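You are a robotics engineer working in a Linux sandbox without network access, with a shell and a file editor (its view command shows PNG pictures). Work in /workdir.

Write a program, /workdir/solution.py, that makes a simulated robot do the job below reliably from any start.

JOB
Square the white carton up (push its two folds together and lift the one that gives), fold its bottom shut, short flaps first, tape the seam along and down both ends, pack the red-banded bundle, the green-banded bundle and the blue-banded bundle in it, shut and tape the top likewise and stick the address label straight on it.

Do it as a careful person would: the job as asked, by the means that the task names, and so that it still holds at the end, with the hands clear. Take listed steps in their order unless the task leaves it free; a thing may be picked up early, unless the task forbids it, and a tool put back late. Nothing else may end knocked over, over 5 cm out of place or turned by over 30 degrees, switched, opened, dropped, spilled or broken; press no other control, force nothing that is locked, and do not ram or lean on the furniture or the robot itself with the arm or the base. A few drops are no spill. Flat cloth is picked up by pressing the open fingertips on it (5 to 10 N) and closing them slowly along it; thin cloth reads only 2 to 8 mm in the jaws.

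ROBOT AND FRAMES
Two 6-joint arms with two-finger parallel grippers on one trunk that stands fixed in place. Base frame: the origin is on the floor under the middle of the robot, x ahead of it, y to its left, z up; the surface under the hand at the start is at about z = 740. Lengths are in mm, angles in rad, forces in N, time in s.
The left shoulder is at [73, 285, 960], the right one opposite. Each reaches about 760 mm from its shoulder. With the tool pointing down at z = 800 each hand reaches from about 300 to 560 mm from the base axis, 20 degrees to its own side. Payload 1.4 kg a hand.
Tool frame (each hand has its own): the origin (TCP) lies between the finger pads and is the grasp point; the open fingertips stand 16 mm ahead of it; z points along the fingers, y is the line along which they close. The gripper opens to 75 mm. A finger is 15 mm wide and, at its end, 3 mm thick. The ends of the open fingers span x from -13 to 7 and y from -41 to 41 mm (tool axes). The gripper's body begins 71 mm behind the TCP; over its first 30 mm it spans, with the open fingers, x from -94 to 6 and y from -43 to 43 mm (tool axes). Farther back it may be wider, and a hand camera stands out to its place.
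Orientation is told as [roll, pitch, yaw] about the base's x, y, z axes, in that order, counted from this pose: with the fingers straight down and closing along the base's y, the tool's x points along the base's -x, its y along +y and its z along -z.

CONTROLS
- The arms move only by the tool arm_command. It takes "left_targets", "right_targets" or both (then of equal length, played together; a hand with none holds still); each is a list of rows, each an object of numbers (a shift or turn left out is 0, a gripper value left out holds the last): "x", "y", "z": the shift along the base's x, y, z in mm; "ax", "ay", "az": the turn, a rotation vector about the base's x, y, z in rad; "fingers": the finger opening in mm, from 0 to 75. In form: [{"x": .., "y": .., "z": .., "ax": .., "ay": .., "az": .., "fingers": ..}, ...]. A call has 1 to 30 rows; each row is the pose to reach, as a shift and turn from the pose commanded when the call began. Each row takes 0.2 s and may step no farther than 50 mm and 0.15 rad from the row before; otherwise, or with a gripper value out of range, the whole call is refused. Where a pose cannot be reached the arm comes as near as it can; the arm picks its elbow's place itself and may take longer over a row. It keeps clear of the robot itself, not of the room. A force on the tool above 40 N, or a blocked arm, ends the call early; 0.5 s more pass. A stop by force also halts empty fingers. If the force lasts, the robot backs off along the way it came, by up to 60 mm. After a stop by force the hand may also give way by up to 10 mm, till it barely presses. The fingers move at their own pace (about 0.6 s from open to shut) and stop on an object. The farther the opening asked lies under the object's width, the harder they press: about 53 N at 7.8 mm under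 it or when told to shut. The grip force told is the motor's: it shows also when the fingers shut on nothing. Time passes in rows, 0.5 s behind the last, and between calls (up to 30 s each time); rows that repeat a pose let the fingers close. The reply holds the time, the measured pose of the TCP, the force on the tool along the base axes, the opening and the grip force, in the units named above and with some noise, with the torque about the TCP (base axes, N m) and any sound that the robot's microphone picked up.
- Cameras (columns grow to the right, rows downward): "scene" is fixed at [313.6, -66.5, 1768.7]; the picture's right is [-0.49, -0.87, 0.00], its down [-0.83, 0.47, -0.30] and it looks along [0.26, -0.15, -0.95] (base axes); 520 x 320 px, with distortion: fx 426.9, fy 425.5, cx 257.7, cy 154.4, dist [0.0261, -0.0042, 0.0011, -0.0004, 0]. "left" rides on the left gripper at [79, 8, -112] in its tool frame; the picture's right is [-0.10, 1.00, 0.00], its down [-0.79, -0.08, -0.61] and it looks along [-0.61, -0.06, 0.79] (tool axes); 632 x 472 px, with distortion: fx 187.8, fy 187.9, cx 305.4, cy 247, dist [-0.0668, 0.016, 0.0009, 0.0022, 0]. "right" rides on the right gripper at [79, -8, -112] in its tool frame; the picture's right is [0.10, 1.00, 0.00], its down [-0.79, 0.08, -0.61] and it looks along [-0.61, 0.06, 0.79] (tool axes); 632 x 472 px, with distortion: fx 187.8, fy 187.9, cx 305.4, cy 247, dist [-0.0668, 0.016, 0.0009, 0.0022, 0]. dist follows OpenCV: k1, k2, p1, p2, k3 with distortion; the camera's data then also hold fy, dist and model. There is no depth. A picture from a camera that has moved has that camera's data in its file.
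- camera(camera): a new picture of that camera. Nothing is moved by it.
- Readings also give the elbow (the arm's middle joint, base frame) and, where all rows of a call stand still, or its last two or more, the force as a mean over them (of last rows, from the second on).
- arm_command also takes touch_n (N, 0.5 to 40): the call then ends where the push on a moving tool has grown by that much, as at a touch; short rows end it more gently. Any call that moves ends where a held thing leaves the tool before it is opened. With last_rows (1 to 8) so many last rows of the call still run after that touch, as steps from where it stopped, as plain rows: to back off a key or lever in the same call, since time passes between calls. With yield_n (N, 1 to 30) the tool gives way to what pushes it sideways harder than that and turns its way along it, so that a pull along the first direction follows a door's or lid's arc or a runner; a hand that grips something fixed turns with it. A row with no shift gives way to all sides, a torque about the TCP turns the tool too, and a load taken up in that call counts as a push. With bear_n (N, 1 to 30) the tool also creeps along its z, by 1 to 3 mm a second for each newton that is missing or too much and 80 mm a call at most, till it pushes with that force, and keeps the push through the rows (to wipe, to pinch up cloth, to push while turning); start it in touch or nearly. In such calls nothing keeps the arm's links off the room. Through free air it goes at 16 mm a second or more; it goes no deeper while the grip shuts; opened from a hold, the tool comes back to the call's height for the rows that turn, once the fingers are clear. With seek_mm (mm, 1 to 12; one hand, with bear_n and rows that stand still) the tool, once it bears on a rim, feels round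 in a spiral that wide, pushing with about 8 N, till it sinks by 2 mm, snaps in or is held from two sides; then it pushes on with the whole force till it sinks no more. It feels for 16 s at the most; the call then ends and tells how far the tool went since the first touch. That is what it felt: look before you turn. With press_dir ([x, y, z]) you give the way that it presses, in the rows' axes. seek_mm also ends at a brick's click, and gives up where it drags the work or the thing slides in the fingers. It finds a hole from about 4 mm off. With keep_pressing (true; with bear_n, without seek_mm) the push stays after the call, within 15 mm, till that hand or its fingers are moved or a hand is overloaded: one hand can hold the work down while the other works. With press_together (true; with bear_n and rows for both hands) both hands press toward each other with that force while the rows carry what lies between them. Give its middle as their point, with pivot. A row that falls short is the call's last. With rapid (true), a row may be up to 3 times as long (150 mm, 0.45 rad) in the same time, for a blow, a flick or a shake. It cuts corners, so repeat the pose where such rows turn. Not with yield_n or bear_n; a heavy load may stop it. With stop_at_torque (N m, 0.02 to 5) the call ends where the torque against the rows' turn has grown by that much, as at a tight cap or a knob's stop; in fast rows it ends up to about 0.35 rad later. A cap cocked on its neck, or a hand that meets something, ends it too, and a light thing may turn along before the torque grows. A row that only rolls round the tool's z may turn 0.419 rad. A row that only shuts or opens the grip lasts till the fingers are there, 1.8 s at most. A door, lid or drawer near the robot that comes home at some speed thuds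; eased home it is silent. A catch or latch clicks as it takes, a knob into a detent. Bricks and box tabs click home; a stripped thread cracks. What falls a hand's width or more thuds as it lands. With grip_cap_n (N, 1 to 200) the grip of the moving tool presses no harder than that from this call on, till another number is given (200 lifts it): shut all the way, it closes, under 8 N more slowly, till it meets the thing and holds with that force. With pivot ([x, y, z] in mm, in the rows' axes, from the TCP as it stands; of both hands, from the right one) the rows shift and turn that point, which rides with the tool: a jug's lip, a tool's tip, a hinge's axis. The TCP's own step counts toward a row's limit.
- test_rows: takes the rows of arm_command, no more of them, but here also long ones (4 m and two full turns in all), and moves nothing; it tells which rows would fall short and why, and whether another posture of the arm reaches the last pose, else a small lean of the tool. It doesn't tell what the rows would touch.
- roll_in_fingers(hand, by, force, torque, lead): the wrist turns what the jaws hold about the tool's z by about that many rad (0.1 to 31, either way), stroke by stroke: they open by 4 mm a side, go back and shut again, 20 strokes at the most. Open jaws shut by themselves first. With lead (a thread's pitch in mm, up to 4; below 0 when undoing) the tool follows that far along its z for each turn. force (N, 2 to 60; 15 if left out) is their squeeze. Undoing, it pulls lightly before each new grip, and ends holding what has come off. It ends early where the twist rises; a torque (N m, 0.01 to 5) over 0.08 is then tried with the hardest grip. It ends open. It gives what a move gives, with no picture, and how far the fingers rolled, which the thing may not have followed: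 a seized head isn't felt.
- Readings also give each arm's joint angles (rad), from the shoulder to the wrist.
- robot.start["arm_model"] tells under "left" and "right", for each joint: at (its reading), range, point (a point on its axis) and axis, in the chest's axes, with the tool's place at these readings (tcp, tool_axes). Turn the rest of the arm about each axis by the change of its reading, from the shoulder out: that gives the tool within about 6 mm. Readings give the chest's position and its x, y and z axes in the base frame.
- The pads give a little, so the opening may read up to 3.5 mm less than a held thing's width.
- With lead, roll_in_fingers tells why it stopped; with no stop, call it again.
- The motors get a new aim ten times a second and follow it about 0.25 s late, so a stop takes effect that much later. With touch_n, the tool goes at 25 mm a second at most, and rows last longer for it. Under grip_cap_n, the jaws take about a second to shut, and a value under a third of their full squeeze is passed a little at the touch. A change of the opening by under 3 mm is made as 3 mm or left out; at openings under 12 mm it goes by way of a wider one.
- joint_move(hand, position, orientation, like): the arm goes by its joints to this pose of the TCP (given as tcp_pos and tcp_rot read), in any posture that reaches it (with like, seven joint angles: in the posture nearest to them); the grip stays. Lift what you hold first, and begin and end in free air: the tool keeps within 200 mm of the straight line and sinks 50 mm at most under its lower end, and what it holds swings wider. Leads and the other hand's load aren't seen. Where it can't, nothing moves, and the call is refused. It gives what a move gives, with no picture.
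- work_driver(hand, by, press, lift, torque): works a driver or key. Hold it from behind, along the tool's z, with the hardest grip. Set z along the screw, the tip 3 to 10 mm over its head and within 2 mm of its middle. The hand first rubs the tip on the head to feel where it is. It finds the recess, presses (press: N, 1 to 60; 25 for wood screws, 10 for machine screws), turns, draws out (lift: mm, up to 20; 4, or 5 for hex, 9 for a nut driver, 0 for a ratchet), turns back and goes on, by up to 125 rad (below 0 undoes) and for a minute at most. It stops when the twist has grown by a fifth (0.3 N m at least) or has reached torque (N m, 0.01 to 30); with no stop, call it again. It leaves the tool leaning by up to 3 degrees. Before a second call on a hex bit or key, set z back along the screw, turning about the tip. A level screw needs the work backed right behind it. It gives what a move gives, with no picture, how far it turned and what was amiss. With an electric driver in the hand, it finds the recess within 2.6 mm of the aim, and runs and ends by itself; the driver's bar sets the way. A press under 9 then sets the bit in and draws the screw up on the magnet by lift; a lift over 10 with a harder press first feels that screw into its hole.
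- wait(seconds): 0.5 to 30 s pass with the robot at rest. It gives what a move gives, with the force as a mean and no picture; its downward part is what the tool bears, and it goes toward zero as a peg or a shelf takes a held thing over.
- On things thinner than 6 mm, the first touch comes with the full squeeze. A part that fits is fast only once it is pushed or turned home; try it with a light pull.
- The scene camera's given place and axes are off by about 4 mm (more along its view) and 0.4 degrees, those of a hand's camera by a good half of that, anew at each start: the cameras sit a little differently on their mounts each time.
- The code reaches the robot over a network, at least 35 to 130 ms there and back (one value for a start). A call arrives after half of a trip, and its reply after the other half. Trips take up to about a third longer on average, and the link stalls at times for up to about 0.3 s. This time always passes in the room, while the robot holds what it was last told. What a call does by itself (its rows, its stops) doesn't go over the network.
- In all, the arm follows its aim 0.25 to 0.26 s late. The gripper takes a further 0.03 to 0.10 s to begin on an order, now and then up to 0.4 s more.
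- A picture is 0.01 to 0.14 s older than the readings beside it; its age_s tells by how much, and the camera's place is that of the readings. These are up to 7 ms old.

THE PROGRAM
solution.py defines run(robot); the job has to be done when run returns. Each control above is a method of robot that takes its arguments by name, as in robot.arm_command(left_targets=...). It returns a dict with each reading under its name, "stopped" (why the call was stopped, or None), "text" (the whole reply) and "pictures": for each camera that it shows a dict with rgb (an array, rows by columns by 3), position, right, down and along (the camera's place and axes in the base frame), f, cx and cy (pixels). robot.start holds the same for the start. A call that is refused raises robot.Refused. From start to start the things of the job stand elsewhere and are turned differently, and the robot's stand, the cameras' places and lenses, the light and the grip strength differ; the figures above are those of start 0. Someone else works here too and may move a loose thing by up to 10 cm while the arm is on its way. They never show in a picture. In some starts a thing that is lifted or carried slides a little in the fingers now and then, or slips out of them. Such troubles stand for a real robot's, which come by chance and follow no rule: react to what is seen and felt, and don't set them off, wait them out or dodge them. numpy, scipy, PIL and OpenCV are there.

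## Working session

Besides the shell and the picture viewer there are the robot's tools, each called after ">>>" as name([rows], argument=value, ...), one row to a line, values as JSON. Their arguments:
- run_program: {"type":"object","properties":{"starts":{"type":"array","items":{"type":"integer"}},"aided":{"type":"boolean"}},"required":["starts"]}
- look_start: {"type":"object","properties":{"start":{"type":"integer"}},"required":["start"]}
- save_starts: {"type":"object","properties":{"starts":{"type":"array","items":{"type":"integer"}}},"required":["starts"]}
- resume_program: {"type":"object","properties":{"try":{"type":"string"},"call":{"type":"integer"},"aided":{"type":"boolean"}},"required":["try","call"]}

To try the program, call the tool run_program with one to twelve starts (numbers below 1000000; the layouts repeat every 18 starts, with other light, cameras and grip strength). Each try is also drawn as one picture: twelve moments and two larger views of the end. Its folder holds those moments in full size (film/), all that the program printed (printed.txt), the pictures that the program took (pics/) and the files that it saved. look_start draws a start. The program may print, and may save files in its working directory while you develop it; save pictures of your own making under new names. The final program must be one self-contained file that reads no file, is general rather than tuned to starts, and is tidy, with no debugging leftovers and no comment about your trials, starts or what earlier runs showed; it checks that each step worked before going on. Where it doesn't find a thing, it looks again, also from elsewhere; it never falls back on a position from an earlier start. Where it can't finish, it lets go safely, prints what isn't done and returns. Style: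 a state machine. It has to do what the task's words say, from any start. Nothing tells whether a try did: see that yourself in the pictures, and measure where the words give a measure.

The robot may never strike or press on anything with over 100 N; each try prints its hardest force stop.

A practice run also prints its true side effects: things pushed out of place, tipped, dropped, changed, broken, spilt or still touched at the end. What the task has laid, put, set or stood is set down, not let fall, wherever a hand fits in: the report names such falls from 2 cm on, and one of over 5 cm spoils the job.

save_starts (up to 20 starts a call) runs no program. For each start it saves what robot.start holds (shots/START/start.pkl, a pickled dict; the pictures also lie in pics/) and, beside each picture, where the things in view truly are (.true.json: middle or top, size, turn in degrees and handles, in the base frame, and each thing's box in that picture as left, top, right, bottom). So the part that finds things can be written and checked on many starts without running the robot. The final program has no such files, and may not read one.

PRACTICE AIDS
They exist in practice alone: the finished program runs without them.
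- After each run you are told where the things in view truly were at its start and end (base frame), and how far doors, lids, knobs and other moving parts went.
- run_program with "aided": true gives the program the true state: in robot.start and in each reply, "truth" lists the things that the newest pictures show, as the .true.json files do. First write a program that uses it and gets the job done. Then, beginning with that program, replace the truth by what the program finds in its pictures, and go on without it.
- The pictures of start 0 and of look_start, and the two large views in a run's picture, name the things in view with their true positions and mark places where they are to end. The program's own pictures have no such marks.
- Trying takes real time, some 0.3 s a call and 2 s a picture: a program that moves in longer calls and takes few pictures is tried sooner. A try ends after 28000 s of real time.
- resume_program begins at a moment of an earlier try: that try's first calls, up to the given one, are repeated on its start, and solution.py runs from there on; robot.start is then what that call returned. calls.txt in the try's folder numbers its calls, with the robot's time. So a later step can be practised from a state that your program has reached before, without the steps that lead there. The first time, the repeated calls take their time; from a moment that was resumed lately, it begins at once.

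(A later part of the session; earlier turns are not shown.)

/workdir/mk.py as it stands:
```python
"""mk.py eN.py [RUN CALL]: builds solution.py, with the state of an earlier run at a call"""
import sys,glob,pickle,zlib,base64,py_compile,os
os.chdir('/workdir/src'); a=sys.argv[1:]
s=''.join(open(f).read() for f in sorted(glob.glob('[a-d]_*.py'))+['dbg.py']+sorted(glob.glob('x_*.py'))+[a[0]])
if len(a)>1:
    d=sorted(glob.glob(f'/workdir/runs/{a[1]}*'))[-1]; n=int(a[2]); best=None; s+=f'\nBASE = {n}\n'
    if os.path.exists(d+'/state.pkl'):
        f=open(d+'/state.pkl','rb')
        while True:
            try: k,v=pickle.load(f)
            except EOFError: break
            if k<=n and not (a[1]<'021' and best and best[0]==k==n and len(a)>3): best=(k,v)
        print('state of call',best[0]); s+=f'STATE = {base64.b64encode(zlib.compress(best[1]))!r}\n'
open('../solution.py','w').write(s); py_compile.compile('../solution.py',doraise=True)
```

```bash
cd /workdir && ls && wc -l src/* *.py | tail -70 && cat go.sh mk.sh p2.sh
```

```text
__pycache__
an
dev
dry.py
film.py
go.sh
kin0.py
lg.py
mk.py
mk.sh
p2.sh
pics
pr.sh
runs
shots
show.py
solution.py
src
start0
v
   254 src/a_core.py
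   252 src/b_body.py
   168 src/c_see.py
    47 src/d_carton.py
   140 src/dbg.py
    11 src/e10.py
    34 src/e11.py
    34 src/e12.py
    23 src/e13.py
    17 src/e14.py
    24 src/e15.py
    13 src/e16.py
    19 src/e17.py
    16 src/e18.py
    28 src/e19.py
    29 src/e20.py
    24 src/e21.py
    19 src/e22.py
    23 src/e23.py
    30 src/e24.py
    22 src/e25.py
    20 src/e26.py
    30 src/e27.py
     4 src/e28.py
     8 src/e29.py
    13 src/e30.py
    11 src/e31.py
    14 src/e32.py
     9 src/e33.py
    34 src/e7.py
    21 src/e8.py
    27 src/e9.py
    18 src/off.py
    37 src/x_fold.py
    43 src/x_lib.py
    49 src/x_pinch.py
    45 dry.py
     7 film.py
    18 kin0.py
     8 lg.py
    14 mk.py
    19 show.py
  1002 solution.py
  2678 total
#!/bin/bash
# go.sh eN.py RUN CALL : build and dry-run
cd /workdir; ./mk.sh $1 $2 $3 && timeout 550 python3 dry.py $2 $3 2>&1 | cut -c1-180 | grep -v '^ *$' | tail -${4:-12}
#!/bin/bash
python3 /workdir/mk.py "$@"
#!/bin/bash
d=$(ls -d /workdir/runs/* | tail -1); sed 's/ C:\[[^]]*\] yaw [-0-9.]* tilt 0//; s/ [A-Z][bt]=-\?0\b//g; s/ RW=[^ ]*//; s/\[ */[/g; s/  */ /g' $d/printed.txt | cut -c1-${1:-200}
```

```bash
cd /workdir && cat src/a_core.py src/b_body.py
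```

```text
import math

import cv2
import numpy as np
from scipy.ndimage import map_coordinates
from scipy.spatial.transform import Rotation

X, Y, Z = np.eye(3)
TABLE = 740.0
DEG = math.pi / 180


class Failed(Exception):
    """A step could not be done."""


# ---------------------------------------------------------------- geometry

def norm(v):
    return np.linalg.norm(v, axis=-1)


def unit(v):
    v = np.asarray(v, float)
    return v / norm(v)[..., None]


def turn(v):
    """Rotation matrix of a rotation vector (or of an array of them)."""
    return Rotation.from_rotvec(np.asarray(v, float)).as_matrix()


def turn_of(R):
    return Rotation.from_matrix(R).as_rotvec()


def about(axis, angle):
    """Rotation matrices about one unit axis."""
    K = np.array([[0, -axis[2], axis[1]], [axis[2], 0, -axis[0]], [-axis[1], axis[0], 0]], float)
    angle = np.asarray(angle, float)[..., None, None]
    return np.eye(3) + np.sin(angle) * K + (1 - np.cos(angle)) * (K @ K)


def wrap(angle):
    return (angle + math.pi) % (2 * math.pi) - math.pi


def axes(z, x=None, y=None):
    """Rotation matrix with this z axis and, as nearly as can be, this x or y axis."""
    z = unit(z)
    if x is None:
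        x = np.cross(y, z)
    x = unit(x - z * np.dot(x, z))
    return np.column_stack([x, np.cross(z, x), z])


class Pose:
    """A rigid placement; p and R may carry leading array dimensions."""

    def __init__(self, p=(0, 0, 0), R=np.eye(3)):
        self.p, self.R = np.array(p, float), np.array(R, float)

    def __matmul__(self, other):
        return Pose(self.p + (self.R @ other.p[..., None])[..., 0], self.R @ other.R)

    def __add__(self, shift):
        return Pose(self.p + shift, self.R)

    def __getitem__(self, index):
        return Pose(self.p[index], self.R[index])

    def inverse(self):
        back = np.swapaxes(self.R, -1, -2)
        return Pose(-(back @ self.p[..., None])[..., 0], back)

    def at(self, points):
        """Points of this frame in the outer frame."""
        points = np.asarray(points, float)
        if points.ndim == 1:
            return self.R @ points + self.p
        return points @ np.swapaxes(self.R, -1, -2) + self.p[..., None, :]

    def local(self, points):
        return (np.asarray(points, float) - self.p) @ self.R

    def nudged(self, change):
        """Shifted by change[:3] and turned by change[3:] (degrees), both in its own axes."""
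        return self @ Pose(change[:3], turn(np.asarray(change[3:6]) * DEG))

    def toward(self, other, part):
        return Pose(self.p + part * (other.p - self.p), turn(part * turn_of(other.R @ self.R.T)) @ self.R)

    def gap(self, other):
        return norm(other.p - self.p), norm(turn_of(other.R @ self.R.T))


def flat_pose(x, y, yaw, z=TABLE):
    return Pose([x, y, z], about(Z, yaw))


def yaw_of(pose):
    return math.atan2(pose.R[1, 0], pose.R[0, 0])


class Block:
    """An oriented box that the arms keep clear of."""

    def __init__(self, pose, size):
        self.pose, self.half = pose, np.asarray(size, float) / 2

    def distance(self, points):
        d = np.abs(self.pose.local(points)) - self.half
        return norm(np.maximum(d, 0)) + np.minimum(d.max(-1), 0)


def block(pose, low, high):
    low, high = np.array(low, float), np.array(high, float)
    return Block(pose @ Pose((low + high) / 2), high - low)


def solve(residual, x, prior, scale, rounds=5):
    """Robust least squares. prior holds the spread allowed to each unknown around its first value."""
    x = np.array(x, float)
    first, prior = x.copy(), np.asarray(prior, float)
    for k in range(rounds):
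        r = residual(x)
        if k % 3 == 0:
            J = np.array([(residual(x + 0.01 * e) - r) / 0.01 for e in np.eye(len(x))]).T
        width = scale * max(1.0, 2.0 ** (rounds - 3 - k))
        weight = 1 / (width ** 2 + r ** 2)
        H = J.T @ (J * weight[:, None]) + np.diag(prior ** -2.0)
        x -= np.linalg.solve(H, J.T @ (weight * r) + (x - first) / prior ** 2)
    return x, np.sqrt(np.diag(np.linalg.inv(H)))


# ---------------------------------------------------------------- arm model

LOW = np.array([-2.583, -1.536, 0.035, -1.536, 0.035, -2.059])
HIGH = np.array([3.019, 2.059, 3.054, 1.536, 3.107, 2.059])
STIFFNESS = np.array([80, 80, 80, 10, 10, 10.0])               # N m per rad, of the joint servos
FLEX = np.array([0.08, 0.08, 0.03, 0.35, 0.35, 0.35]) * DEG    # rad per N m, unseen by the encoders
PLAY = np.array([0, 0, 0, 0.13, 0.13, 0]) * DEG
UPPER_ARM, FOREARM, ELBOW_BEND = 264.0, math.hypot(245, 60), math.atan2(60, 245)
WRIST_TO_TOOL = np.array([44.0, 0, 166.3])
TIP = np.array([0, 0, 16.0])
READ_UPRIGHT = np.diag([-1.0, 1.0, -1.0])


def hand_balls(opening):
    """The gripper and its camera as balls (x, y, z, radius) in the tool frame."""
    balls = []
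    for side in (1, -1):
        for z, xs, r in ((14, (-6, 4), 2), (5, (-13, -4, 4), 3), (-7, (-22, -9, 3), 4.5), (-21, (-32, -15, 1), 7),
                         (-37, (-46, -24, -2), 10), (-58, (-80, -55, -30, -5), 14)):
            balls += [(x, side * (opening / 2 + r), z, r) for x in xs]
        balls += [(x, side * 26, -86, 19) for x in (-77, -44, -11)]
    balls += [(x, 0, -86, 19) for x in (-77, -11)] + [(-44, 0, z, 35) for z in (-120, -155, -190)]
    balls += [(10, 0, -125, 14), (40, 0, -125, 14), (82, -9, -120, 24), (82, 9, -120, 24)]
    return np.array(balls, float)


class Arm:
    """One arm: its kinematics, what was last read from it, and how far these readings are off."""

    def __init__(self, name):
        self.name, self.side = name, 1 if name == 'left' else -1
        self.base = np.array([60.0, 300.0 * self.side, 960.0])
        self.tool_axes = np.array([[1.0, 0, 0], [0, 0, -self.side], [0, self.side, 0]])
        self.errors = np.zeros(15)      # joint zeros (deg), base shift (mm), camera mount (mm, deg)
        self.load = np.zeros((0, 4))    # what the hand holds, as balls in the tool frame
        self.fingers = 75.0
        self.trim = np.zeros(6)
        self.q = self.read = self.sent = self.aim = self.force = self.opening = self.squeeze = None

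    def chain(self, q):
        """Tool pose, joint places and joint axes for joint angles (or an array of them)."""
        q = np.asarray(q, float)
        R0 = about(Z, -self.side * q[..., 0])
        R1, R2, R3 = (R0 @ about(Y, q[..., 1:k].sum(-1)) for k in (2, 3, 4))
        R4 = R3 @ about(-self.side * X, q[..., 4])
        R = R4 @ about(Y, q[..., 5]) @ self.tool_axes
        shoulder = self.base + 20 * R0[..., 0]
        elbow = shoulder + UPPER_ARM * R1[..., 2]
        wrist = elbow + R2 @ np.array([-60.0, 0, 245])
        cross = wrist + 74 * R3[..., 2]
        places = np.stack([shoulder - 20 * R0[..., 0], shoulder, elbow, wrist, cross, cross], -2)
        ways = np.stack([-self.side * R0[..., 2], R0[..., 1], R0[..., 1], R0[..., 1],
                         -self.side * R3[..., 0], R4[..., 1]], -2)
        return Pose(cross + R @ WRIST_TO_TOOL, R), places, ways

    def tool(self, q):
        return self.chain(q)[0]

    def joints(self, pose):
        """Joint angles for a tool pose (or an array of them), and their least room to a limit."""
        d = pose.p - pose.R @ WRIST_TO_TOOL - self.base
        heading = np.arctan2(d[..., 1], d[..., 0])
        R = about(Z, -heading) @ pose.R
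        q4 = np.arccos(np.clip(-self.side * R[..., 1, 2], -1, 1))
        pitch = np.arctan2(R[..., 0, 2], R[..., 2, 2])
        roll = about(-self.side * X, -q4) @ about(Y, -pitch) @ R @ self.tool_axes.T
        out = np.hypot(d[..., 0], d[..., 1]) - 20 - 74 * np.sin(pitch)
        up = d[..., 2] - 74 * np.cos(pitch)
        c = (out ** 2 + up ** 2 - UPPER_ARM ** 2 - FOREARM ** 2) / (2 * UPPER_ARM * FOREARM)
        bend = np.arccos(np.clip(c, -1, 1))
        q1 = np.arctan2(out, up) - np.arctan2(FOREARM * np.sin(bend), UPPER_ARM + FOREARM * np.cos(bend))
        q2 = bend + ELBOW_BEND
        q = np.stack([-self.side * heading, q1, q2, wrap(pitch - q1 - q2), q4,
                      np.arctan2(roll[..., 0, 2], roll[..., 0, 0])], -1)
        room = np.minimum(np.minimum(q - LOW, HIGH - q).min(-1), bend - 0.25 - 3 * np.maximum(c - 1, 0))
        return q, room

    def torques(self, q, force, point, moment=(0, 0, 0)):
        """Joint torques (N m) that a force at a point of the tool and a moment (N mm) give."""
        tool, places, ways = self.chain(q)
        return (ways * (np.cross(tool.at(point) - places, force) + moment)).sum(-1) / 1000

    def sag(self, q, outside=0.0):
        """How far the links bend beyond the encoders, under their weight and outside torques."""
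        tool, places, ways = self.chain(q)
        masses = ((1.24, (places[1] + places[2]) / 2), (0.85, (places[2] + places[3]) / 2),
                  (0.46, 0.3 * places[3] + 0.7 * places[4]), (0.35, tool.at([-44, 0, -160])),
                  (0.6, tool.at([-35, 0, -90])))
        torque = np.zeros(6) + outside
        for k, (mass, centre) in enumerate(masses):
            torque[:k + 2] += (ways * np.cross(centre - places, -9.81e-3 * mass * Z)).sum(-1)[:k + 2]
        return FLEX * torque + PLAY * np.tanh(torque / 0.05)

    def bent(self):
        """The joints as read, with the bending that the present load gives."""
        strain = self.q - self.joints(self.sent)[0]
        strain -= np.clip(strain, -0.7 * DEG, 0.7 * DEG)
        return self.q + self.sag(self.q, strain * STIFFNESS)

    def true_pose(self, bent=None, errors=None):
        bent = self.bent() if bent is None else bent
        errors = self.errors if errors is None else errors
        return self.tool(bent + errors[:6] * DEG) + errors[6:9]

    def reach(self, pose):
        """The readings at which the tool truly stands at this pose, and their room to the limits."""
        q, room = self.joints(pose + -self.errors[6:9])
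        q = q - self.errors[:6] * DEG
        return q, np.minimum(room, np.minimum(q - LOW, HIGH - q).min(-1))

    def balls(self, q, opening=None, load=None):
        """Centres and radii of balls that fill the arm and its load, for readings q."""
        tool, places, _ = self.chain(np.asarray(q) + self.errors[:6] * DEG)
        hand = np.vstack([hand_balls(self.fingers if opening is None else opening),
                          self.load if load is None else load])
        links = [places[..., a, :] * (1 - t) + places[..., a + 1, :] * t
                 for a, t in ((1, 0.45), (1, 0.7), (1, 1), (2, 0.25), (2, 0.5), (2, 0.75), (2, 1), (3, 0.6))]
        centres = np.concatenate([np.stack(links, -2), tool.at(hand[:, :3])], -2) + self.errors[6:9]
        return centres, np.r_[42, 42, 52, 48, 44, 40, 42, 40, hand[:, 3]]


# ---------------------------------------------------------------- moving

SHELF = block(Pose(), (-130, -390, 835), (145, 390, 900))
ROW_MM, ROW_RAD = 46.0, 0.135
NEAR_TIP = np.clip(20 + 0.3 * hand_balls(0)[:, 2], 0, None)     # room that the fingers need not keep at work


def all_turns(directions=200, rolls=12):
    """Orientations spread evenly over all that there are."""
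    k = np.arange(directions) + 0.5
    up, around = 1 - 2 * k / directions, k * math.pi * (3 - math.sqrt(5))
    ring = np.sqrt(1 - up ** 2)
    frames = np.array([axes(z, x=X) for z in np.column_stack([ring * np.cos(around), ring * np.sin(around), up])])
    return (frames[:, None] @ about(Z, np.arange(rolls) * 2 * math.pi / rolls)).reshape(-1, 3, 3)


TURNS = all_turns()


class Step:
    """Where the tool is to be, the force that it is to exert at a point of it, and the opening."""

    def __init__(self, pose, push=None, fingers=None, point=TIP, moment=(0, 0, 0)):
        self.pose, self.push, self.fingers, self.point, self.moment = pose, push, fingers, point, moment


class Body:
    """Both arms, moved in terms of where the tools truly are."""

    def __init__(self, robot):
        self.robot = robot
        self.left, self.right = Arm('left'), Arm('right')
        self.arms = (self.left, self.right)
        self.things = {'shelf': SHELF}
        self.random = np.random.default_rng(1)
        self.note(robot.start)
        for arm in self.arms:
            arm.fingers = min(arm.opening, 75.0)
            self.rebase(arm)

    def other(self, arm):
        return self.right if arm is self.left else self.left

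    def note(self, reply):
        for arm in self.arms:
            if arm.name + '_tcp_pos' in reply:
                R = Rotation.from_euler('xyz', reply[arm.name + '_tcp_rot']).as_matrix() @ READ_UPRIGHT
                arm.read = Pose(reply[arm.name + '_tcp_pos'], R)
                arm.q = arm.joints(arm.read)[0]
                arm.force = np.array(reply[arm.name + '_contact_force'], float)
                arm.opening, arm.squeeze = reply[arm.name + '_opening'], reply[arm.name + '_grasp_force']
        return reply

    def rebase(self, arm):
        """Takes the pose as read for the commanded one, as the robot does after a stop."""
        arm.sent, arm.trim = arm.read, np.zeros(6)
        arm.aim = Step(arm.true_pose())

    def command(self, arm, step):
        """The joint command that brings about a step."""
        q, room = arm.reach(step.pose)
        if room < -0.03:
            raise Failed(f'the {arm.name} arm cannot reach {np.round(step.pose.p)}')
        torque = np.zeros(6) if step.push is None else arm.torques(q, step.push, step.point, step.moment)
        return q - arm.sag(q, -torque) + torque / STIFFNESS + arm.trim

    def play(self, paths, **options):
        """Sends rows of (joint command, opening), 30 to a call. Gives the reason of a stop, or None."""
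        count = max(len(path) for path in paths.values())
        for first in range(0, count, 30):
            targets, last = {}, {}
            for arm, path in paths.items():
                rows = []
                for k in range(first, min(count, first + 30)):
                    q, fingers = path[min(k, len(path) - 1)]
                    last[arm] = pose = arm.tool(np.clip(q, LOW, HIGH))
                    values = np.r_[pose.p - arm.sent.p, turn_of(pose.R @ arm.sent.R.T)]
                    rows.append(dict(zip(('x', 'y', 'z', 'ax', 'ay', 'az'), map(float, values))))
                    if fingers is not None:
                        rows[-1]['fingers'] = arm.fingers = float(fingers)
                targets[arm.name + '_targets'] = rows
            reply = self.note(self.robot.arm_command(**targets, **options))
            stopped = reply['stopped'] or next((key for key in reply if 'out of reach' in key), None)
            for arm in paths:
                arm.sent = last[arm]
                if stopped:
                    self.rebase(arm)
            if stopped:
                return stopped
        return None

    def follow(self, steps, speed=120.0, **options):
        """Takes one or both tools along straight lines through their steps, in time with each other."""
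        paths = {arm: [] for arm in steps}
        before = {arm: (arm.aim.pose, arm.joints(arm.sent)[0]) for arm in steps}
        for k in range(max(map(len, steps.values()))):
            legs, count = {}, 1
            for arm, own in steps.items():
                step = own[min(k, len(own) - 1)]
                (start, q0), q1 = before[arm], self.command(arm, step)
                legs[arm] = (start, step, q0 - arm.reach(start)[0], q1 - arm.reach(step.pose)[0])
                for mm, rad in (start.gap(step.pose), arm.tool(q0).gap(arm.tool(q1))):
                    count = max(count, math.ceil(max(mm, 200 * rad) / min(0.2 * speed, 40)),
                                math.ceil(rad / 0.12))
                before[arm] = (step.pose, q1)
            for arm, (start, step, extra0, extra1) in legs.items():
                for part in np.arange(1, count + 1) / count:
                    q = arm.reach(start.toward(step.pose, part))[0]
                    paths[arm].append((q + extra0 + part * (extra1 - extra0), step.fingers))
        for arm, own in steps.items():
            arm.aim = own[-1]
        return self.play(paths, **options)

    def move(self, arm, pose, fingers=None, push=None, point=TIP, speed=120.0, **options):
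        return self.follow({arm: [Step(pose, push, fingers, point)]}, speed, **options)

    def shift(self, arm, by, **options):
        return self.move(arm, arm.aim.pose + by, **options)

    def grip(self, arm, fingers, **options):
        """Opens or shuts the fingers where they are, and gives the opening reached."""
        self.play({arm: [(arm.joints(arm.sent)[0], fingers)] * 2}, **options)
        return arm.opening

    def settle(self, arm, within=0.8, tries=3):
        """Works off what joint friction leaves between the aim and the tool, in free air."""
        for _ in range(tries):
            now = arm.true_pose()
            if norm(now.at(TIP) - arm.aim.pose.at(TIP)) < within:
                break
            arm.trim = np.clip(arm.trim + arm.reach(arm.aim.pose)[0] - arm.reach(now)[0], -0.04, 0.04)
            self.follow({arm: [arm.aim]})

    # ------------------------------------------------------------ finding a way

    def clearance(self, arm, q, opening=None, load=None, ignore=(), other_q=None, touching=False):
        """The least distance of the arm at readings q from the table, the things and the other arm."""
        centres, radii = arm.balls(q, opening, load)
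        if touching:
            radii[8:8 + len(NEAR_TIP)] -= NEAR_TIP
        least = (centres[..., 2] - radii).min(-1) - TABLE
        for name, thing in self.things.items():
            if not name.startswith(tuple(ignore)):
                part, extra = (slice(3, None), 12) if thing is SHELF else (slice(None), 0)
                least = np.minimum(least, (thing.distance(centres[..., part, :]) - radii[part]).min(-1) - extra)
        if 'arm' not in ignore:
            other = self.other(arm)
            spots, sizes = other.balls(other.q if other_q is None else other_q)
            d = (centres ** 2).sum(-1)[..., None] + (spots ** 2).sum(-1) - 2 * centres @ spots.T
            least = np.minimum(least, (np.sqrt(np.maximum(d, 0)) - sizes - radii[:, None]).min((-1, -2)) - 12)
        own = norm(centres[..., 8:, None, :] - centres[..., None, :5, :]) - radii[8:, None] - radii[:5]
        return np.minimum(least, own.min((-1, -2)) + 20)

    def rate(self, arm, poses, **options):
        """Scores an array of poses by their room to the joint limits and to things; below 0 is unfit."""
        q, room = arm.reach(poses)
        score = np.minimum(room / 0.15, 1)
        fit = room > 0
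        if fit.any():
            parts = np.array_split(q[fit], fit.sum() // 300 + 1)
            free = np.concatenate([self.clearance(arm, part, **options) for part in parts])
            score[fit] = np.minimum(score[fit], free / 20)
        return score

    def fitness(self, arm, spot, turns=TURNS, point=TIP, **options):
        """Scores the orientations in which a point of the tool could be at a spot."""
        return self.rate(arm, Pose(spot - turns @ point, turns), touching=True, **options)

    @staticmethod
    def sequence(scores, turns=TURNS, stiff=0.5):
        """The orientations, one for each array of scores, that score best and differ least."""
        fit = [np.flatnonzero(score > max(score.max() - 0.6, -0.5)) for score in scores]
        if not all(map(len, fit)):
            raise Failed('no posture fits')
        cost, came = (1 - scores[0][fit[0]]) ** 2, []
        for score, before, now in zip(scores[1:], fit, fit[1:]):
            apart = (3 - turns[now].reshape(-1, 9) @ turns[before].reshape(-1, 9).T)    # about the angle squared
            total = cost + stiff * apart * (1 + 4 * apart)
            came.append(total.argmin(1))
            cost = total.min(1) + (1 - score[now]) ** 2
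        path = [int(cost.argmin())]
        for back in came[::-1]:
            path.append(back[path[-1]])
        chosen = [among[k] for among, k in zip(fit, path[::-1])]
        return turns[chosen], min(score[k] for score, k in zip(scores, chosen))

    def way(self, arm, goal, margin, ignore):
        """Corners of a free path in joint space from the arm's aim to the goal."""
        start = arm.reach(arm.aim.pose)[0]
        ends = np.array([start, goal])
        at_ends = np.minimum(self.clearance(arm, ends, ignore=ignore) - 1, margin)
        lever = np.array([550, 550, 420, 260, 190, 120])

        def free(a, b):
            q = np.linspace(a, b, int(np.abs(b - a) @ lever / 14) + 2)
            away = norm((q[:, None] - ends) * lever)
            need = np.minimum(margin, (at_ends + 0.12 * away).min(-1))
            return all((self.clearance(arm, q[k::4], ignore=ignore) >= need[k::4]).all()
                       for k in range(min(4, len(q))))

        if free(start, goal):
            return [start, goal]
        trees = [[(start, None)], [(goal, None)]]
        for k in range(1500):
            spread = 0.25 + k / 500
            target = np.clip(start + self.random.random() * (goal - start) + self.random.normal(0, spread, 6),
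                             LOW + 0.05, HIGH - 0.05)
            joined = []
            for tree in (trees if k % 2 else trees[::-1]):
                near = int(norm((np.array([node[0] for node in tree]) - target) * lever).argmin())
                if not joined:
                    target = tree[near][0] + (target - tree[near][0]) * min(
                        1.0, 160 / norm((target - tree[near][0]) * lever))
                if not free(tree[near][0], target):
                    break
                tree.append((target, near))
                joined.append(tree)
            if len(joined) == 2:
                halves = []
                for tree in trees:
                    index, half = len(tree) - 1, []
                    while index is not None:
                        half.append(tree[index][0])
                        index = tree[index][1]
                    halves.append(half)
                path = halves[0][::-1] + halves[1][1:]
                for _ in range(40):
                    i, j = sorted(self.random.integers(0, len(path) - 1, 2))
                    a, b = (path[n] + self.random.random() * (path[n + 1] - path[n]) for n in (i, j))
                    if i < j and free(a, b):
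                        path[i + 1:j + 1] = [a, b]
                return path
        raise Failed(f'no free way for the {arm.name} arm')

    def travel(self, arm, pose, fingers=None, margin=18.0, ignore=(), pace=1.0):
        """Goes to a pose through free air, around whatever is known to be in the way."""
        goal, room = arm.reach(pose)
        if room < -0.01:
            raise Failed(f'the {arm.name} arm cannot reach {np.round(pose.p)}')
        corners = self.way(arm, goal, margin, ignore)
        dense = np.vstack([np.linspace(a, b, int(np.abs(b - a).max() / 0.004) + 2)
                           for a, b in zip(corners, corners[1:])])
        tools = arm.tool(dense)
        angles = norm(turn_of(tools.R[1:] @ np.swapaxes(tools.R[:-1], -1, -2)))
        rows = np.r_[0, np.cumsum(np.maximum(norm(np.diff(tools.p, axis=0)) / ROW_MM, angles / ROW_RAD))] / pace
        marks = np.linspace(0, rows[-1], math.ceil(rows[-1]) + 1)
        marks = np.r_[marks[min(1, len(marks) - 1)] / 2, marks[1:-1], max(rows[-1] - 0.2, 0), rows[-1]]
        arm.trim, arm.aim = np.zeros(6), Step(pose)
        path = [dense[min(np.searchsorted(rows, mark), len(dense) - 1)] for mark in np.sort(marks)]
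        return self.play({arm: [(q - arm.sag(q), fingers) for q in path]})
```

```bash
cd /workdir && cat src/c_see.py src/d_carton.py src/dbg.py mk.py
```

```text
# ---------------------------------------------------------------- seeing

class Shot:
    """A picture from a hand's camera, with the state of both arms when it was taken."""

    def __init__(self, body, arm, picture):
        self.arm, self.bent, self.rgb = arm, arm.bent(), picture['rgb']
        self.lens = (picture['f'], picture['fy'], picture['cx'], picture['cy'], *picture['dist'][:4])
        given = Pose(picture['position'], axes(picture['along'], x=np.array(picture['right'])))
        self.mount = arm.read.inverse() @ given
        self.arms = {one: (one.q.copy(), one.opening, one.load) for one in body.arms}

    def camera(self, errors=None):
        errors = self.arm.errors if errors is None else errors
        return (self.arm.true_pose(self.bent, errors) @ self.mount).nudged(errors[9:])

    def project(self, points, camera=None):
        """Pixels of points; those behind or beside the camera come out far outside the picture."""
        fx, fy, cx, cy, k1, k2, p1, p2 = self.lens
        local = (camera or self.camera()).local(points)
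        depth = np.maximum(local[..., 2], 0.2 * norm(local) + 1e-6)
        u, v = local[..., 0] / depth, local[..., 1] / depth
        r2 = u * u + v * v
        gain = 1 + k1 * r2 + k2 * r2 * r2 + 1e4 * (depth > local[..., 2])
        return np.stack([fx * (u * gain + 2 * p1 * u * v + p2 * (r2 + 2 * u * u)) + cx,
                         fy * (v * gain + p1 * (r2 + 2 * v * v) + 2 * p2 * u * v) + cy], -1)

    def inside(self, pixels, border=4):
        size = np.array(self.rgb.shape[1::-1])
        return ((pixels > border) & (pixels < size - 1 - border)).all(-1)

    def sees(self, points, blocks=(), slack=0.0):
        """Which points lie in the picture with neither the robot nor one of the blocks in front."""
        camera = self.camera()
        seen = self.inside(self.project(points, camera))
        rays = points[seen] - camera.p
        length = norm(rays)
        rays = rays / length[:, None]
        free = np.ones(len(rays), bool)
        for arm, (q, opening, load) in self.arms.items():
            centres, radii = arm.balls(q, opening, load)
            centres = centres - camera.p
            keep = norm(centres) > radii + 30
            centres, radii = centres[keep], radii[keep] + (5 if arm is self.arm else 7 + slack)
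            along = rays @ centres.T
            across = (centres ** 2).sum(-1) - along ** 2
            free &= ~((across < radii ** 2) & (along > 0) & (along < length[:, None] + radii)).any(-1)
        for thing in (SHELF, *blocks):
            origin, way = thing.pose.local(camera.p), rays @ thing.pose.R + 1e-9
            a, b = (-thing.half - origin) / way, (thing.half - origin) / way
            enter, leave = np.minimum(a, b).max(-1), np.maximum(a, b).min(-1)
            free &= ~((enter < leave) & (leave > 0) & (enter < length - 4))
        seen[seen] = free
        return seen


def sample(image, pixels):
    return map_coordinates(image, [pixels[..., 1], pixels[..., 0]], order=1, mode='nearest')


def blurred(image, sigma):
    return cv2.GaussianBlur(image.astype(np.float32), (0, 0), sigma)


class Outline:
    """Points on the edges of bright faces, each with the way along its edge and the way out of its face."""

    def __init__(self, edges, spacing=5.0, trim=5.0):
        points, along, out, index = [], [], [], []
        for k, (a, b, outward) in enumerate(edges):
            a, b = np.array(a, float), np.array(b, float)
            length = norm(b - a)
            for t in np.linspace(trim, length - trim, max(2, int(length / spacing))):
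                points.append(a + (b - a) * t / length)
                along.append((b - a) / length)
                out.append(outward)
                index.append(k)
        self.points, self.along, self.out, self.index = map(np.array, (points, along, out, index))

    def pixels(self, shot, pose, camera):
        """Where the points show, and the outward normals of their edges in the picture."""
        at, ahead, beside = (shot.project(pose.at(self.points + d), camera) for d in (0, self.along, self.out))
        normal = unit((ahead - at)[:, ::-1] * [1, -1] + 1e-9)
        return at, normal * np.sign(((beside - at) * normal).sum(-1))[:, None]


def find_edges(image, at, normal, radius, least):
    """The steepest fall of the image along each normal, within a radius: places, and which were found."""
    steps = np.arange(-radius, radius + 0.01, 0.25)
    line = at[:, None] + steps[:, None] * normal[:, None]
    fall = sample(image, line - 0.75 * normal[:, None]) - sample(image, line + 0.75 * normal[:, None])
    peak, top = fall.argmax(1), fall.max(1)
    weight = np.clip(fall - 0.7 * top[:, None], 0, None) * (np.abs(steps - steps[peak][:, None]) < 2)
    offset = (weight * steps).sum(1) / (weight.sum(1) + 1e-9)
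    return at + offset[:, None] * normal, (top > least) & (peak > 0) & (peak < len(steps) - 1)


def whiteness(shot):
    return shot.rgb.min(-1)


def sight_line(shot, outline, pose):
    """Lays an outline on a picture whose camera may be some degrees off; gives the edge points found."""
    camera, coarse, fine = shot.camera(), blurred(whiteness(shot), 2.0), blurred(whiteness(shot), 0.6)
    seen = shot.sees(pose.at(outline.points), slack=15)

    def contrast(change):
        at, normal = outline.pixels(shot, pose, camera.nudged(change))
        fall = np.clip(sample(coarse, at - 3 * normal) - sample(coarse, at + 3 * normal), -20, 60)
        return fall[seen & shot.inside(at)].sum()

    tilts = np.arange(-7.2, 7.3, 1.2)
    change = np.array(max(((0, 0, 0, a, b, c) for a in tilts for b in tilts for c in (-5, -2.5, 0, 2.5, 5)),
                          key=contrast))
    for radius in (8, 5, 3, 2):
        at, normal = outline.pixels(shot, pose, camera.nudged(change))
        found, good = find_edges(fine, at, normal, radius, 14)
        good &= seen & shot.inside(at)
        if good.sum() < 40:
            return None
        points, found, normal = pose.at(outline.points[good]), found[good], normal[good]

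        def misfit(x):
            return ((shot.project(points, camera.nudged(x)) - found) * normal).sum(-1)

        change = solve(misfit, change, [15] * 3 + [3] * 3, max(0.4, radius / 6), 4)[0]
    if np.median(np.abs(misfit(change))) > 0.5 or good.sum() < 0.5 * seen.sum():
        return None
    return outline.points[good], found, normal


def calibrate(sightings, pose):
    """Finds the errors of the arms, and the pose of the flat carton, from its outline in many pictures."""
    arms = list({shot.arm: None for shot, _ in sightings})

    def placed(x):
        return pose.nudged([x[0], x[1], 0, 0, 0, x[2]])

    def misfit(x):
        parts = []
        for shot, (points, found, normal) in sightings:
            first = 3 + 15 * arms.index(shot.arm)
            camera = shot.camera(x[first:first + 15])
            parts.append(((shot.project(placed(x).at(points[::2]), camera) - found[::2]) * normal[::2]).sum(-1))
        return np.concatenate(parts)

    spread = [1.5] * 6 + [6, 4, 2] + [2.5] * 3 + [0.2] * 3
    x = np.zeros(3 + 15 * len(arms))
    x = solve(misfit, x, np.array([40, 40, 8] + spread * len(arms)) / 1.5, 0.4, 9)[0]
    for k, arm in enumerate(arms):
        arm.errors = x[3 + 15 * k:18 + 15 * k]
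    return placed(x), np.median(np.abs(misfit(x)))


def flat_outline():
    """The upper faces of the flat carton's flaps; x runs from its left fold to the right, y to its top."""
    def height(x):
        return 6.3 + 5.2 * min(x + 185, 150) / 150

    edges = []
    for side in (1, -1):
        for x0, x1, end in ((-183, -38, 123.5), (-32.4, 183, 127.2)):
            edges += [((x0, side * end, height(x0)), (x1, side * end, height(x1)), side * Y),
                      ((x0, side * 51, height(x0)), (x0, side * end, height(x0)), -X),
                      ((x1, side * 51, height(x1)), (x1, side * end, height(x1)), X)]
    return Outline(edges)


# ---------------------------------------------------------------- the carton

HALF = np.array([110.0, 75.0, 50.5])    # inner half sizes; x along the seam, z toward the top flaps
BOARD, FLAP = 3.0, 77.0
SIDES = {'left': -X, 'right': X, 'front': Y, 'back': -Y}
SHORT, LONG = ('left', 'right'), ('front', 'back')
TOP, BOTTOM = 1, -1


def half_width(side):
    return HALF[1] if side in SHORT else HALF[0]


class Carton:
    """The opened carton: its pose, how far it is out of square, and how far each flap is folded in."""

    def __init__(self, pose, skew=0.0, angles=None):
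        self.pose, self.skew = pose, skew
        self.angles = {(side, end): 0.0 for side in SIDES for end in (TOP, BOTTOM)} | (angles or {})

    def at(self, pose):
        return Carton(pose, self.skew, self.angles)

    def folded(self, angles):
        return Carton(self.pose, self.skew, self.angles | angles)

    def wall(self, side, end=TOP):
        """The frame in the middle of a wall's inner face: y toward one end, z outward."""
        n, leaning = SIDES[side], about(Z, self.skew) @ SIDES[side]
        middle, out = (n * HALF[0], leaning) if side in SHORT else (leaning * HALF[1], n)
        return self.pose @ Pose(middle, axes(out, y=end * Z))

    def flap(self, side, end, angle=None):
        """The frame in the middle of a flap's crease: y toward its free edge, z out of its outer face."""
        angle = self.angles[side, end] if angle is None else angle
        return self.wall(side, end) @ Pose([0, 46.5 if side in SHORT else 50.5, 0], about(X, -angle))

    def blocks(self):
        parts = {}
        for side in SIDES:
            width = half_width(side)
            parts[f'carton {side} wall'] = block(self.wall(side), (-width, -50.5, 0), (width, 50.5, BOARD))
            for end in (TOP, BOTTOM):
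                parts[f'carton {side} flap {end}'] = block(self.flap(side, end), (3 - width, 0, 0), (width - 3, FLAP, BOARD))
        return parts
import pickle, time, os

import pickle, time
np.set_printoptions(precision=2, suppress=True, linewidth=200)
TRUTH = {}
_note = Body.note
def note(self, reply):
    self.reply = reply
    self.calls = getattr(self, 'calls', -1) + 1
    with open('log.pkl', 'ab') as f: pickle.dump({k: v for k, v in reply.items() if k not in ('pictures', 'arm_model')}, f)
    for t in reply.get('truth') or []: TRUTH[t['name']] = t
    if reply.get('stopped'): print("STOP", BASE + self.calls, reply['stopped'][:150])
    for k in reply:
        if 'out of reach' in k: print("SHORT", BASE + self.calls, k[:5], reply[k])
    if reply.get('sound') or 'sound' in reply.get('text', ''): print("SOUND", BASE + self.calls, [l for l in reply['text'].split('\n') if 'sound' in l])
    return _note(self, reply)
Body.note = note
def snap(b, arm, name=None):
    if arm == 'scene':
        pic = b.note(b.robot.camera(camera='scene'))['pictures']['scene']
        cv2.imwrite(name + '.png', pic['rgb'][..., ::-1]); return
    s = Shot(b, arm, b.note(b.robot.camera(camera=arm.name))['pictures'][arm.name])
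    if name:
        cv2.imwrite(name + '.png', s.rgb[..., ::-1]); keep(s, name, b)
    return s
def keep(s, name, b):
    pickle.dump(dict(arm=s.arm.name, bent=s.bent, rgb=s.rgb, lens=s.lens, mount=(s.mount.p, s.mount.R), arms={a.name: v for a, v in s.arms.items()},
                     errors={a.name: a.errors for a in b.arms}, truth=b.reply.get('truth')), open(name + '.pkl', 'wb'))
def tr(b, keys=('carton',)):
    out = []
    for t in b.reply.get('truth') or []:
        n = t['name']
        if not any(k in n for k in keys) or 'leaflet' in n: continue
        s = ''.join(w[0] for w in n.replace('white carton', '').split()).upper() or 'C'
        if 'flap' in n: s = n.split()[2][0].upper() + n.split()[3][0]
        if 'now' in t: out.append(f"{s}={t['now']:.0f}" + (f"@{[int(x) for x in t['pivot']]}".replace(' ', '') if 'wall' in n else ''))
        elif 'inside' not in n: out.append(f"{s}:{[int(x) for x in t.get('centre', t.get('top'))]} yaw {t.get('yaw')} tilt {t.get('tilt')}")
    return ' '.join(sorted(out))
def st(b, arm, F=None, tag='', keys=('carton',), point=TIP):
    F = F or Pose(); p = arm.true_pose()
    print(f"[{BASE + b.calls}]{tag} {arm.name[0]} {F.local(p.at(point))} off{(p.at(point) - arm.aim.pose.at(point)) @ F.R} F{-arm.force @ F.R} o{arm.opening:.0f}", tr(b, keys))
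def true_flat():
    lw, bw = TRUTH['white carton left wall'], TRUTH['white carton back wall']
    x = unit((np.array(bw['pivot']) - lw['pivot']) * [1, 1, 0]); c = np.array(bw['pivot']) - 185.3 * x
    return flat_pose(c[0], c[1], math.atan2(x[1], x[0]))
def true_things(b):
    for n, t in TRUTH.items():
        if 'size' in t and 'centre' in t and 'carton inside' not in n:
            size = list(t['size']); c = np.array(t['centre'])
            if 'label' in n: size = [130, 170, 150]; c[2] = 740
            b.things[n] = Block(Pose(c, about(Z, t['yaw'] * DEG)), size)
def tip_pose(F, tip, z, x=None, y=None):
    R = F.R @ axes(np.array(z, float), x=None if x is None else np.array(x, float), y=None if y is None else np.array(y, float))
    return Pose(F.at(tip) - R @ TIP, R)
def start1(b):
    b.right.errors = np.array([0.88, -0.78, 0.09, -0.8, 0.99, 2.87, -1.74, 1.15, -0.88, -2.78, 0.1, -2.47, -0.21, -0.18, -0.07])
    b.left.errors = np.array([-0.31, -1.2, 1.45, 0.33, 0.23, -4.14, 1.8, -1.2, -1.83, -1.26, 0.16, 1.21, 0.04, -0.01, 0.1])
    for a in b.arms: b.rebase(a)
    T = flat_pose(627, 207, math.atan2(-0.702, -0.712))
    b.things['wall'] = block(T, (-200, -2000, -800), (0, 2000, 2000))
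    true_things(b)
    return T
def look_flat(b, arm, C, name=None):
    s = snap(b, arm, name); m = sight_line(s, flat_outline(), C)
    if m is None: print('no sight'); return C
    x = solve(lambda x: ((s.project(C.nudged(x).at(m[0])) - m[1]) * m[2]).sum(-1), np.zeros(6), [20, 20, 1.5, .3, .3, 5], 0.5, 6)[0]
    print('seen', x); return C.nudged(x)
def best(b, arm, poses, cost=0, **kw):
    P = Pose([p.p for p in poses], [p.R for p in poses]); r = b.rate(arm, P, touching=True, **kw); i = int((r - cost).argmax())
    print('best', arm.name, i, 'of', len(poses), 'rate %.2f' % r[i]); return poses[i]
def why(b, arm, pose, **kw):
    q, room = arm.reach(pose); out = {'room': round(float(room), 2)}
    names = list(b.things) + ['arm']
    for n in names:
        c = float(b.clearance(arm, q, ignore=tuple(m for m in names if m != n), touching=True, **kw))
        base = float(b.clearance(arm, q, ignore=tuple(names), touching=True, **kw))
        if c < base - 1e-6 and c < 20: out[n] = round(c)
    out['base'] = round(base); print('why', arm.name, out, np.round(q, 2))
import base64, zlib
BASE, STATE = 0, None
def plain(o, top=False):
    if isinstance(o, Arm) and not top: return ('@arm', o.name)
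    if isinstance(o, (Body, np.random.Generator)) and not top: return ('@body',)
    if o is SHELF: return ('@shelf',)
    if type(o).__name__ in globals() and hasattr(o, '__dict__') and isinstance(globals()[type(o).__name__], type):
        return ('@', type(o).__name__, {k: plain(v) for k, v in o.__dict__.items() if k not in ('robot', 'reply', 'random', 'rgb')})
    if isinstance(o, dict): return ('@d', [(plain(k), plain(v)) for k, v in o.items()])
    if isinstance(o, list): return [plain(v) for v in o]
    if isinstance(o, tuple): return ('@t', [plain(v) for v in o])
    return o
def unplain(o, b):
    if isinstance(o, list): return [unplain(v, b) for v in o]
    if not isinstance(o, tuple): return o
    if o[0] == '@arm': return getattr(b, o[1])
    if o[0] == '@body': return b
    if o[0] == '@shelf': return SHELF
    if o[0] == '@t': return tuple(unplain(v, b) for v in o[1])
    if o[0] == '@d': return {unplain(k, b): unplain(v, b) for k, v in o[1]}
    c = globals()[o[1]]; x = c.__new__(c); x.__dict__.update({k: unplain(v, b) for k, v in o[2].items()}); return x
MEMO = {}
def dump(b, after=True):
    if after: b._kept = [plain(a, True) for a in b.arms]
    arms = [plain(a, True) for a in b.arms]
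    for a, k in zip(arms, getattr(b, '_kept', arms)): a[2].update({n: k[2][n] for n in ('aim', 'sent', 'trim')})
    with open('state.pkl', 'ab') as f:
        pickle.dump((BASE + b.calls, pickle.dumps(dict(arms=arms, things=plain(b.things), memo=plain(MEMO), truth=TRUTH))), f)
def restore(b):
    s = pickle.loads(zlib.decompress(base64.b64decode(STATE)))
    for a, d in zip(b.arms, s['arms']): a.__dict__.update(unplain(d, b).__dict__)
    b.things = unplain(s['things'], b); MEMO.update(unplain(s['memo'], b)); TRUTH.update({**s['truth'], **TRUTH}); dump(b)
def _wrap(f):
    def g(self, *a, **k):
        dump(self, False); r = f(self, *a, **k); dump(self); return r
    return g
Body.play = _wrap(Body.play)
def true_box(b):
    K = Carton(Pose()); A, B = [], []
    now = {t['name']: t for t in b.reply.get('truth') or []}
    th = [t['now'] if 'back' not in n else 180 - t['now'] for T in (now, TRUTH) for n, t in T.items() if 'wall' in n and 'now' in t]
    K.skew = (90 - th[0]) * DEG
    for side in SIDES:
        t = now.get(f'white carton {side} wall')
        if t: A.append(K.wall(side).at([0, 0, 1.5])); B.append(t['centre'])
        for end, e in ((1, 'top'), (-1, 'bottom')):
            t = TRUTH.get(f'white carton {side} {e} flap')
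            if t: K.angles[side, end] = t['now'] * DEG
            if t and t['name'] in now: A.append(K.flap(side, end).at([0, 38.5, 1.5])); B.append(t['centre'])
    A, B = np.array(A), np.array(B); R = Rotation.align_vectors(B - B.mean(0), A - A.mean(0))[0].as_matrix()
    K.pose = Pose(B.mean(0) - R @ A.mean(0), R); K.fit = np.abs(K.pose.at(A) - B).max(); K.n = len(A); put(b, K); return K
def put(b, K):
    b.things.pop('carton', None); b.things.update(K.blocks())
def show_box(b, tag=''):
    K = true_box(b); P = K.pose; th = [t['now'] if 'back' not in t['name'] else 180 - t['now'] for t in b.reply['truth'] if 'wall' in t['name'] and 'now' in t]
    seen = {t['name'] for t in b.reply['truth']}
    fl = ' '.join(f"{s[0].upper()}{'t' if e > 0 else 'b'}{a / DEG:.0f}" + ('' if f"white carton {s} {'top' if e > 0 else 'bottom'} flap" in seen else '?') for (s, e), a in K.angles.items() if abs(a) > 1.5 * DEG)
    print(f"[{BASE + b.calls}]{tag} box {np.round(P.p)} yaw {yaw_of(P) / DEG:.0f} xz {P.R[2, 0]:.2f} zz {P.R[2, 2]:.2f} th {90 - K.skew / DEG:.0f} {fl}" + (f" fit {K.fit:.0f}" if K.fit > 2.5 else '') + (f" n={K.n}" if K.n < 4 else '')); return K
def brief(b, arm, F=None, point=TIP):
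    F = F or Pose(); p = arm.true_pose()
    print(f"   {arm.name[0]} {np.round(F.local(p.at(point)))} off{np.round((p.at(point) - arm.aim.pose.at(point)) @ F.R)} F{np.round(-arm.force @ F.R)}")
DRY = 'DRY' in os.environ
"""mk.py eN.py [RUN CALL]: builds solution.py, with the state of an earlier run at a call"""
import sys,glob,pickle,zlib,base64,py_compile,os
os.chdir('/workdir/src'); a=sys.argv[1:]
s=''.join(open(f).read() for f in sorted(glob.glob('[a-d]_*.py'))+['dbg.py']+sorted(glob.glob('x_*.py'))+[a[0]])
if len(a)>1:
    d=sorted(glob.glob(f'/workdir/runs/{a[1]}*'))[-1]; n=int(a[2]); best=None; s+=f'\nBASE = {n}\n'
    if os.path.exists(d+'/state.pkl'):
        f=open(d+'/state.pkl','rb')
        while True:
            try: k,v=pickle.load(f)
            except EOFError: break
            if k<=n and not (a[1]<'021' and best and best[0]==k==n and len(a)>3): best=(k,v)
        print('state of call',best[0]); s+=f'STATE = {base64.b64encode(zlib.compress(best[1]))!r}\n'
open('../solution.py','w').write(s); py_compile.compile('../solution.py',doraise=True)
```

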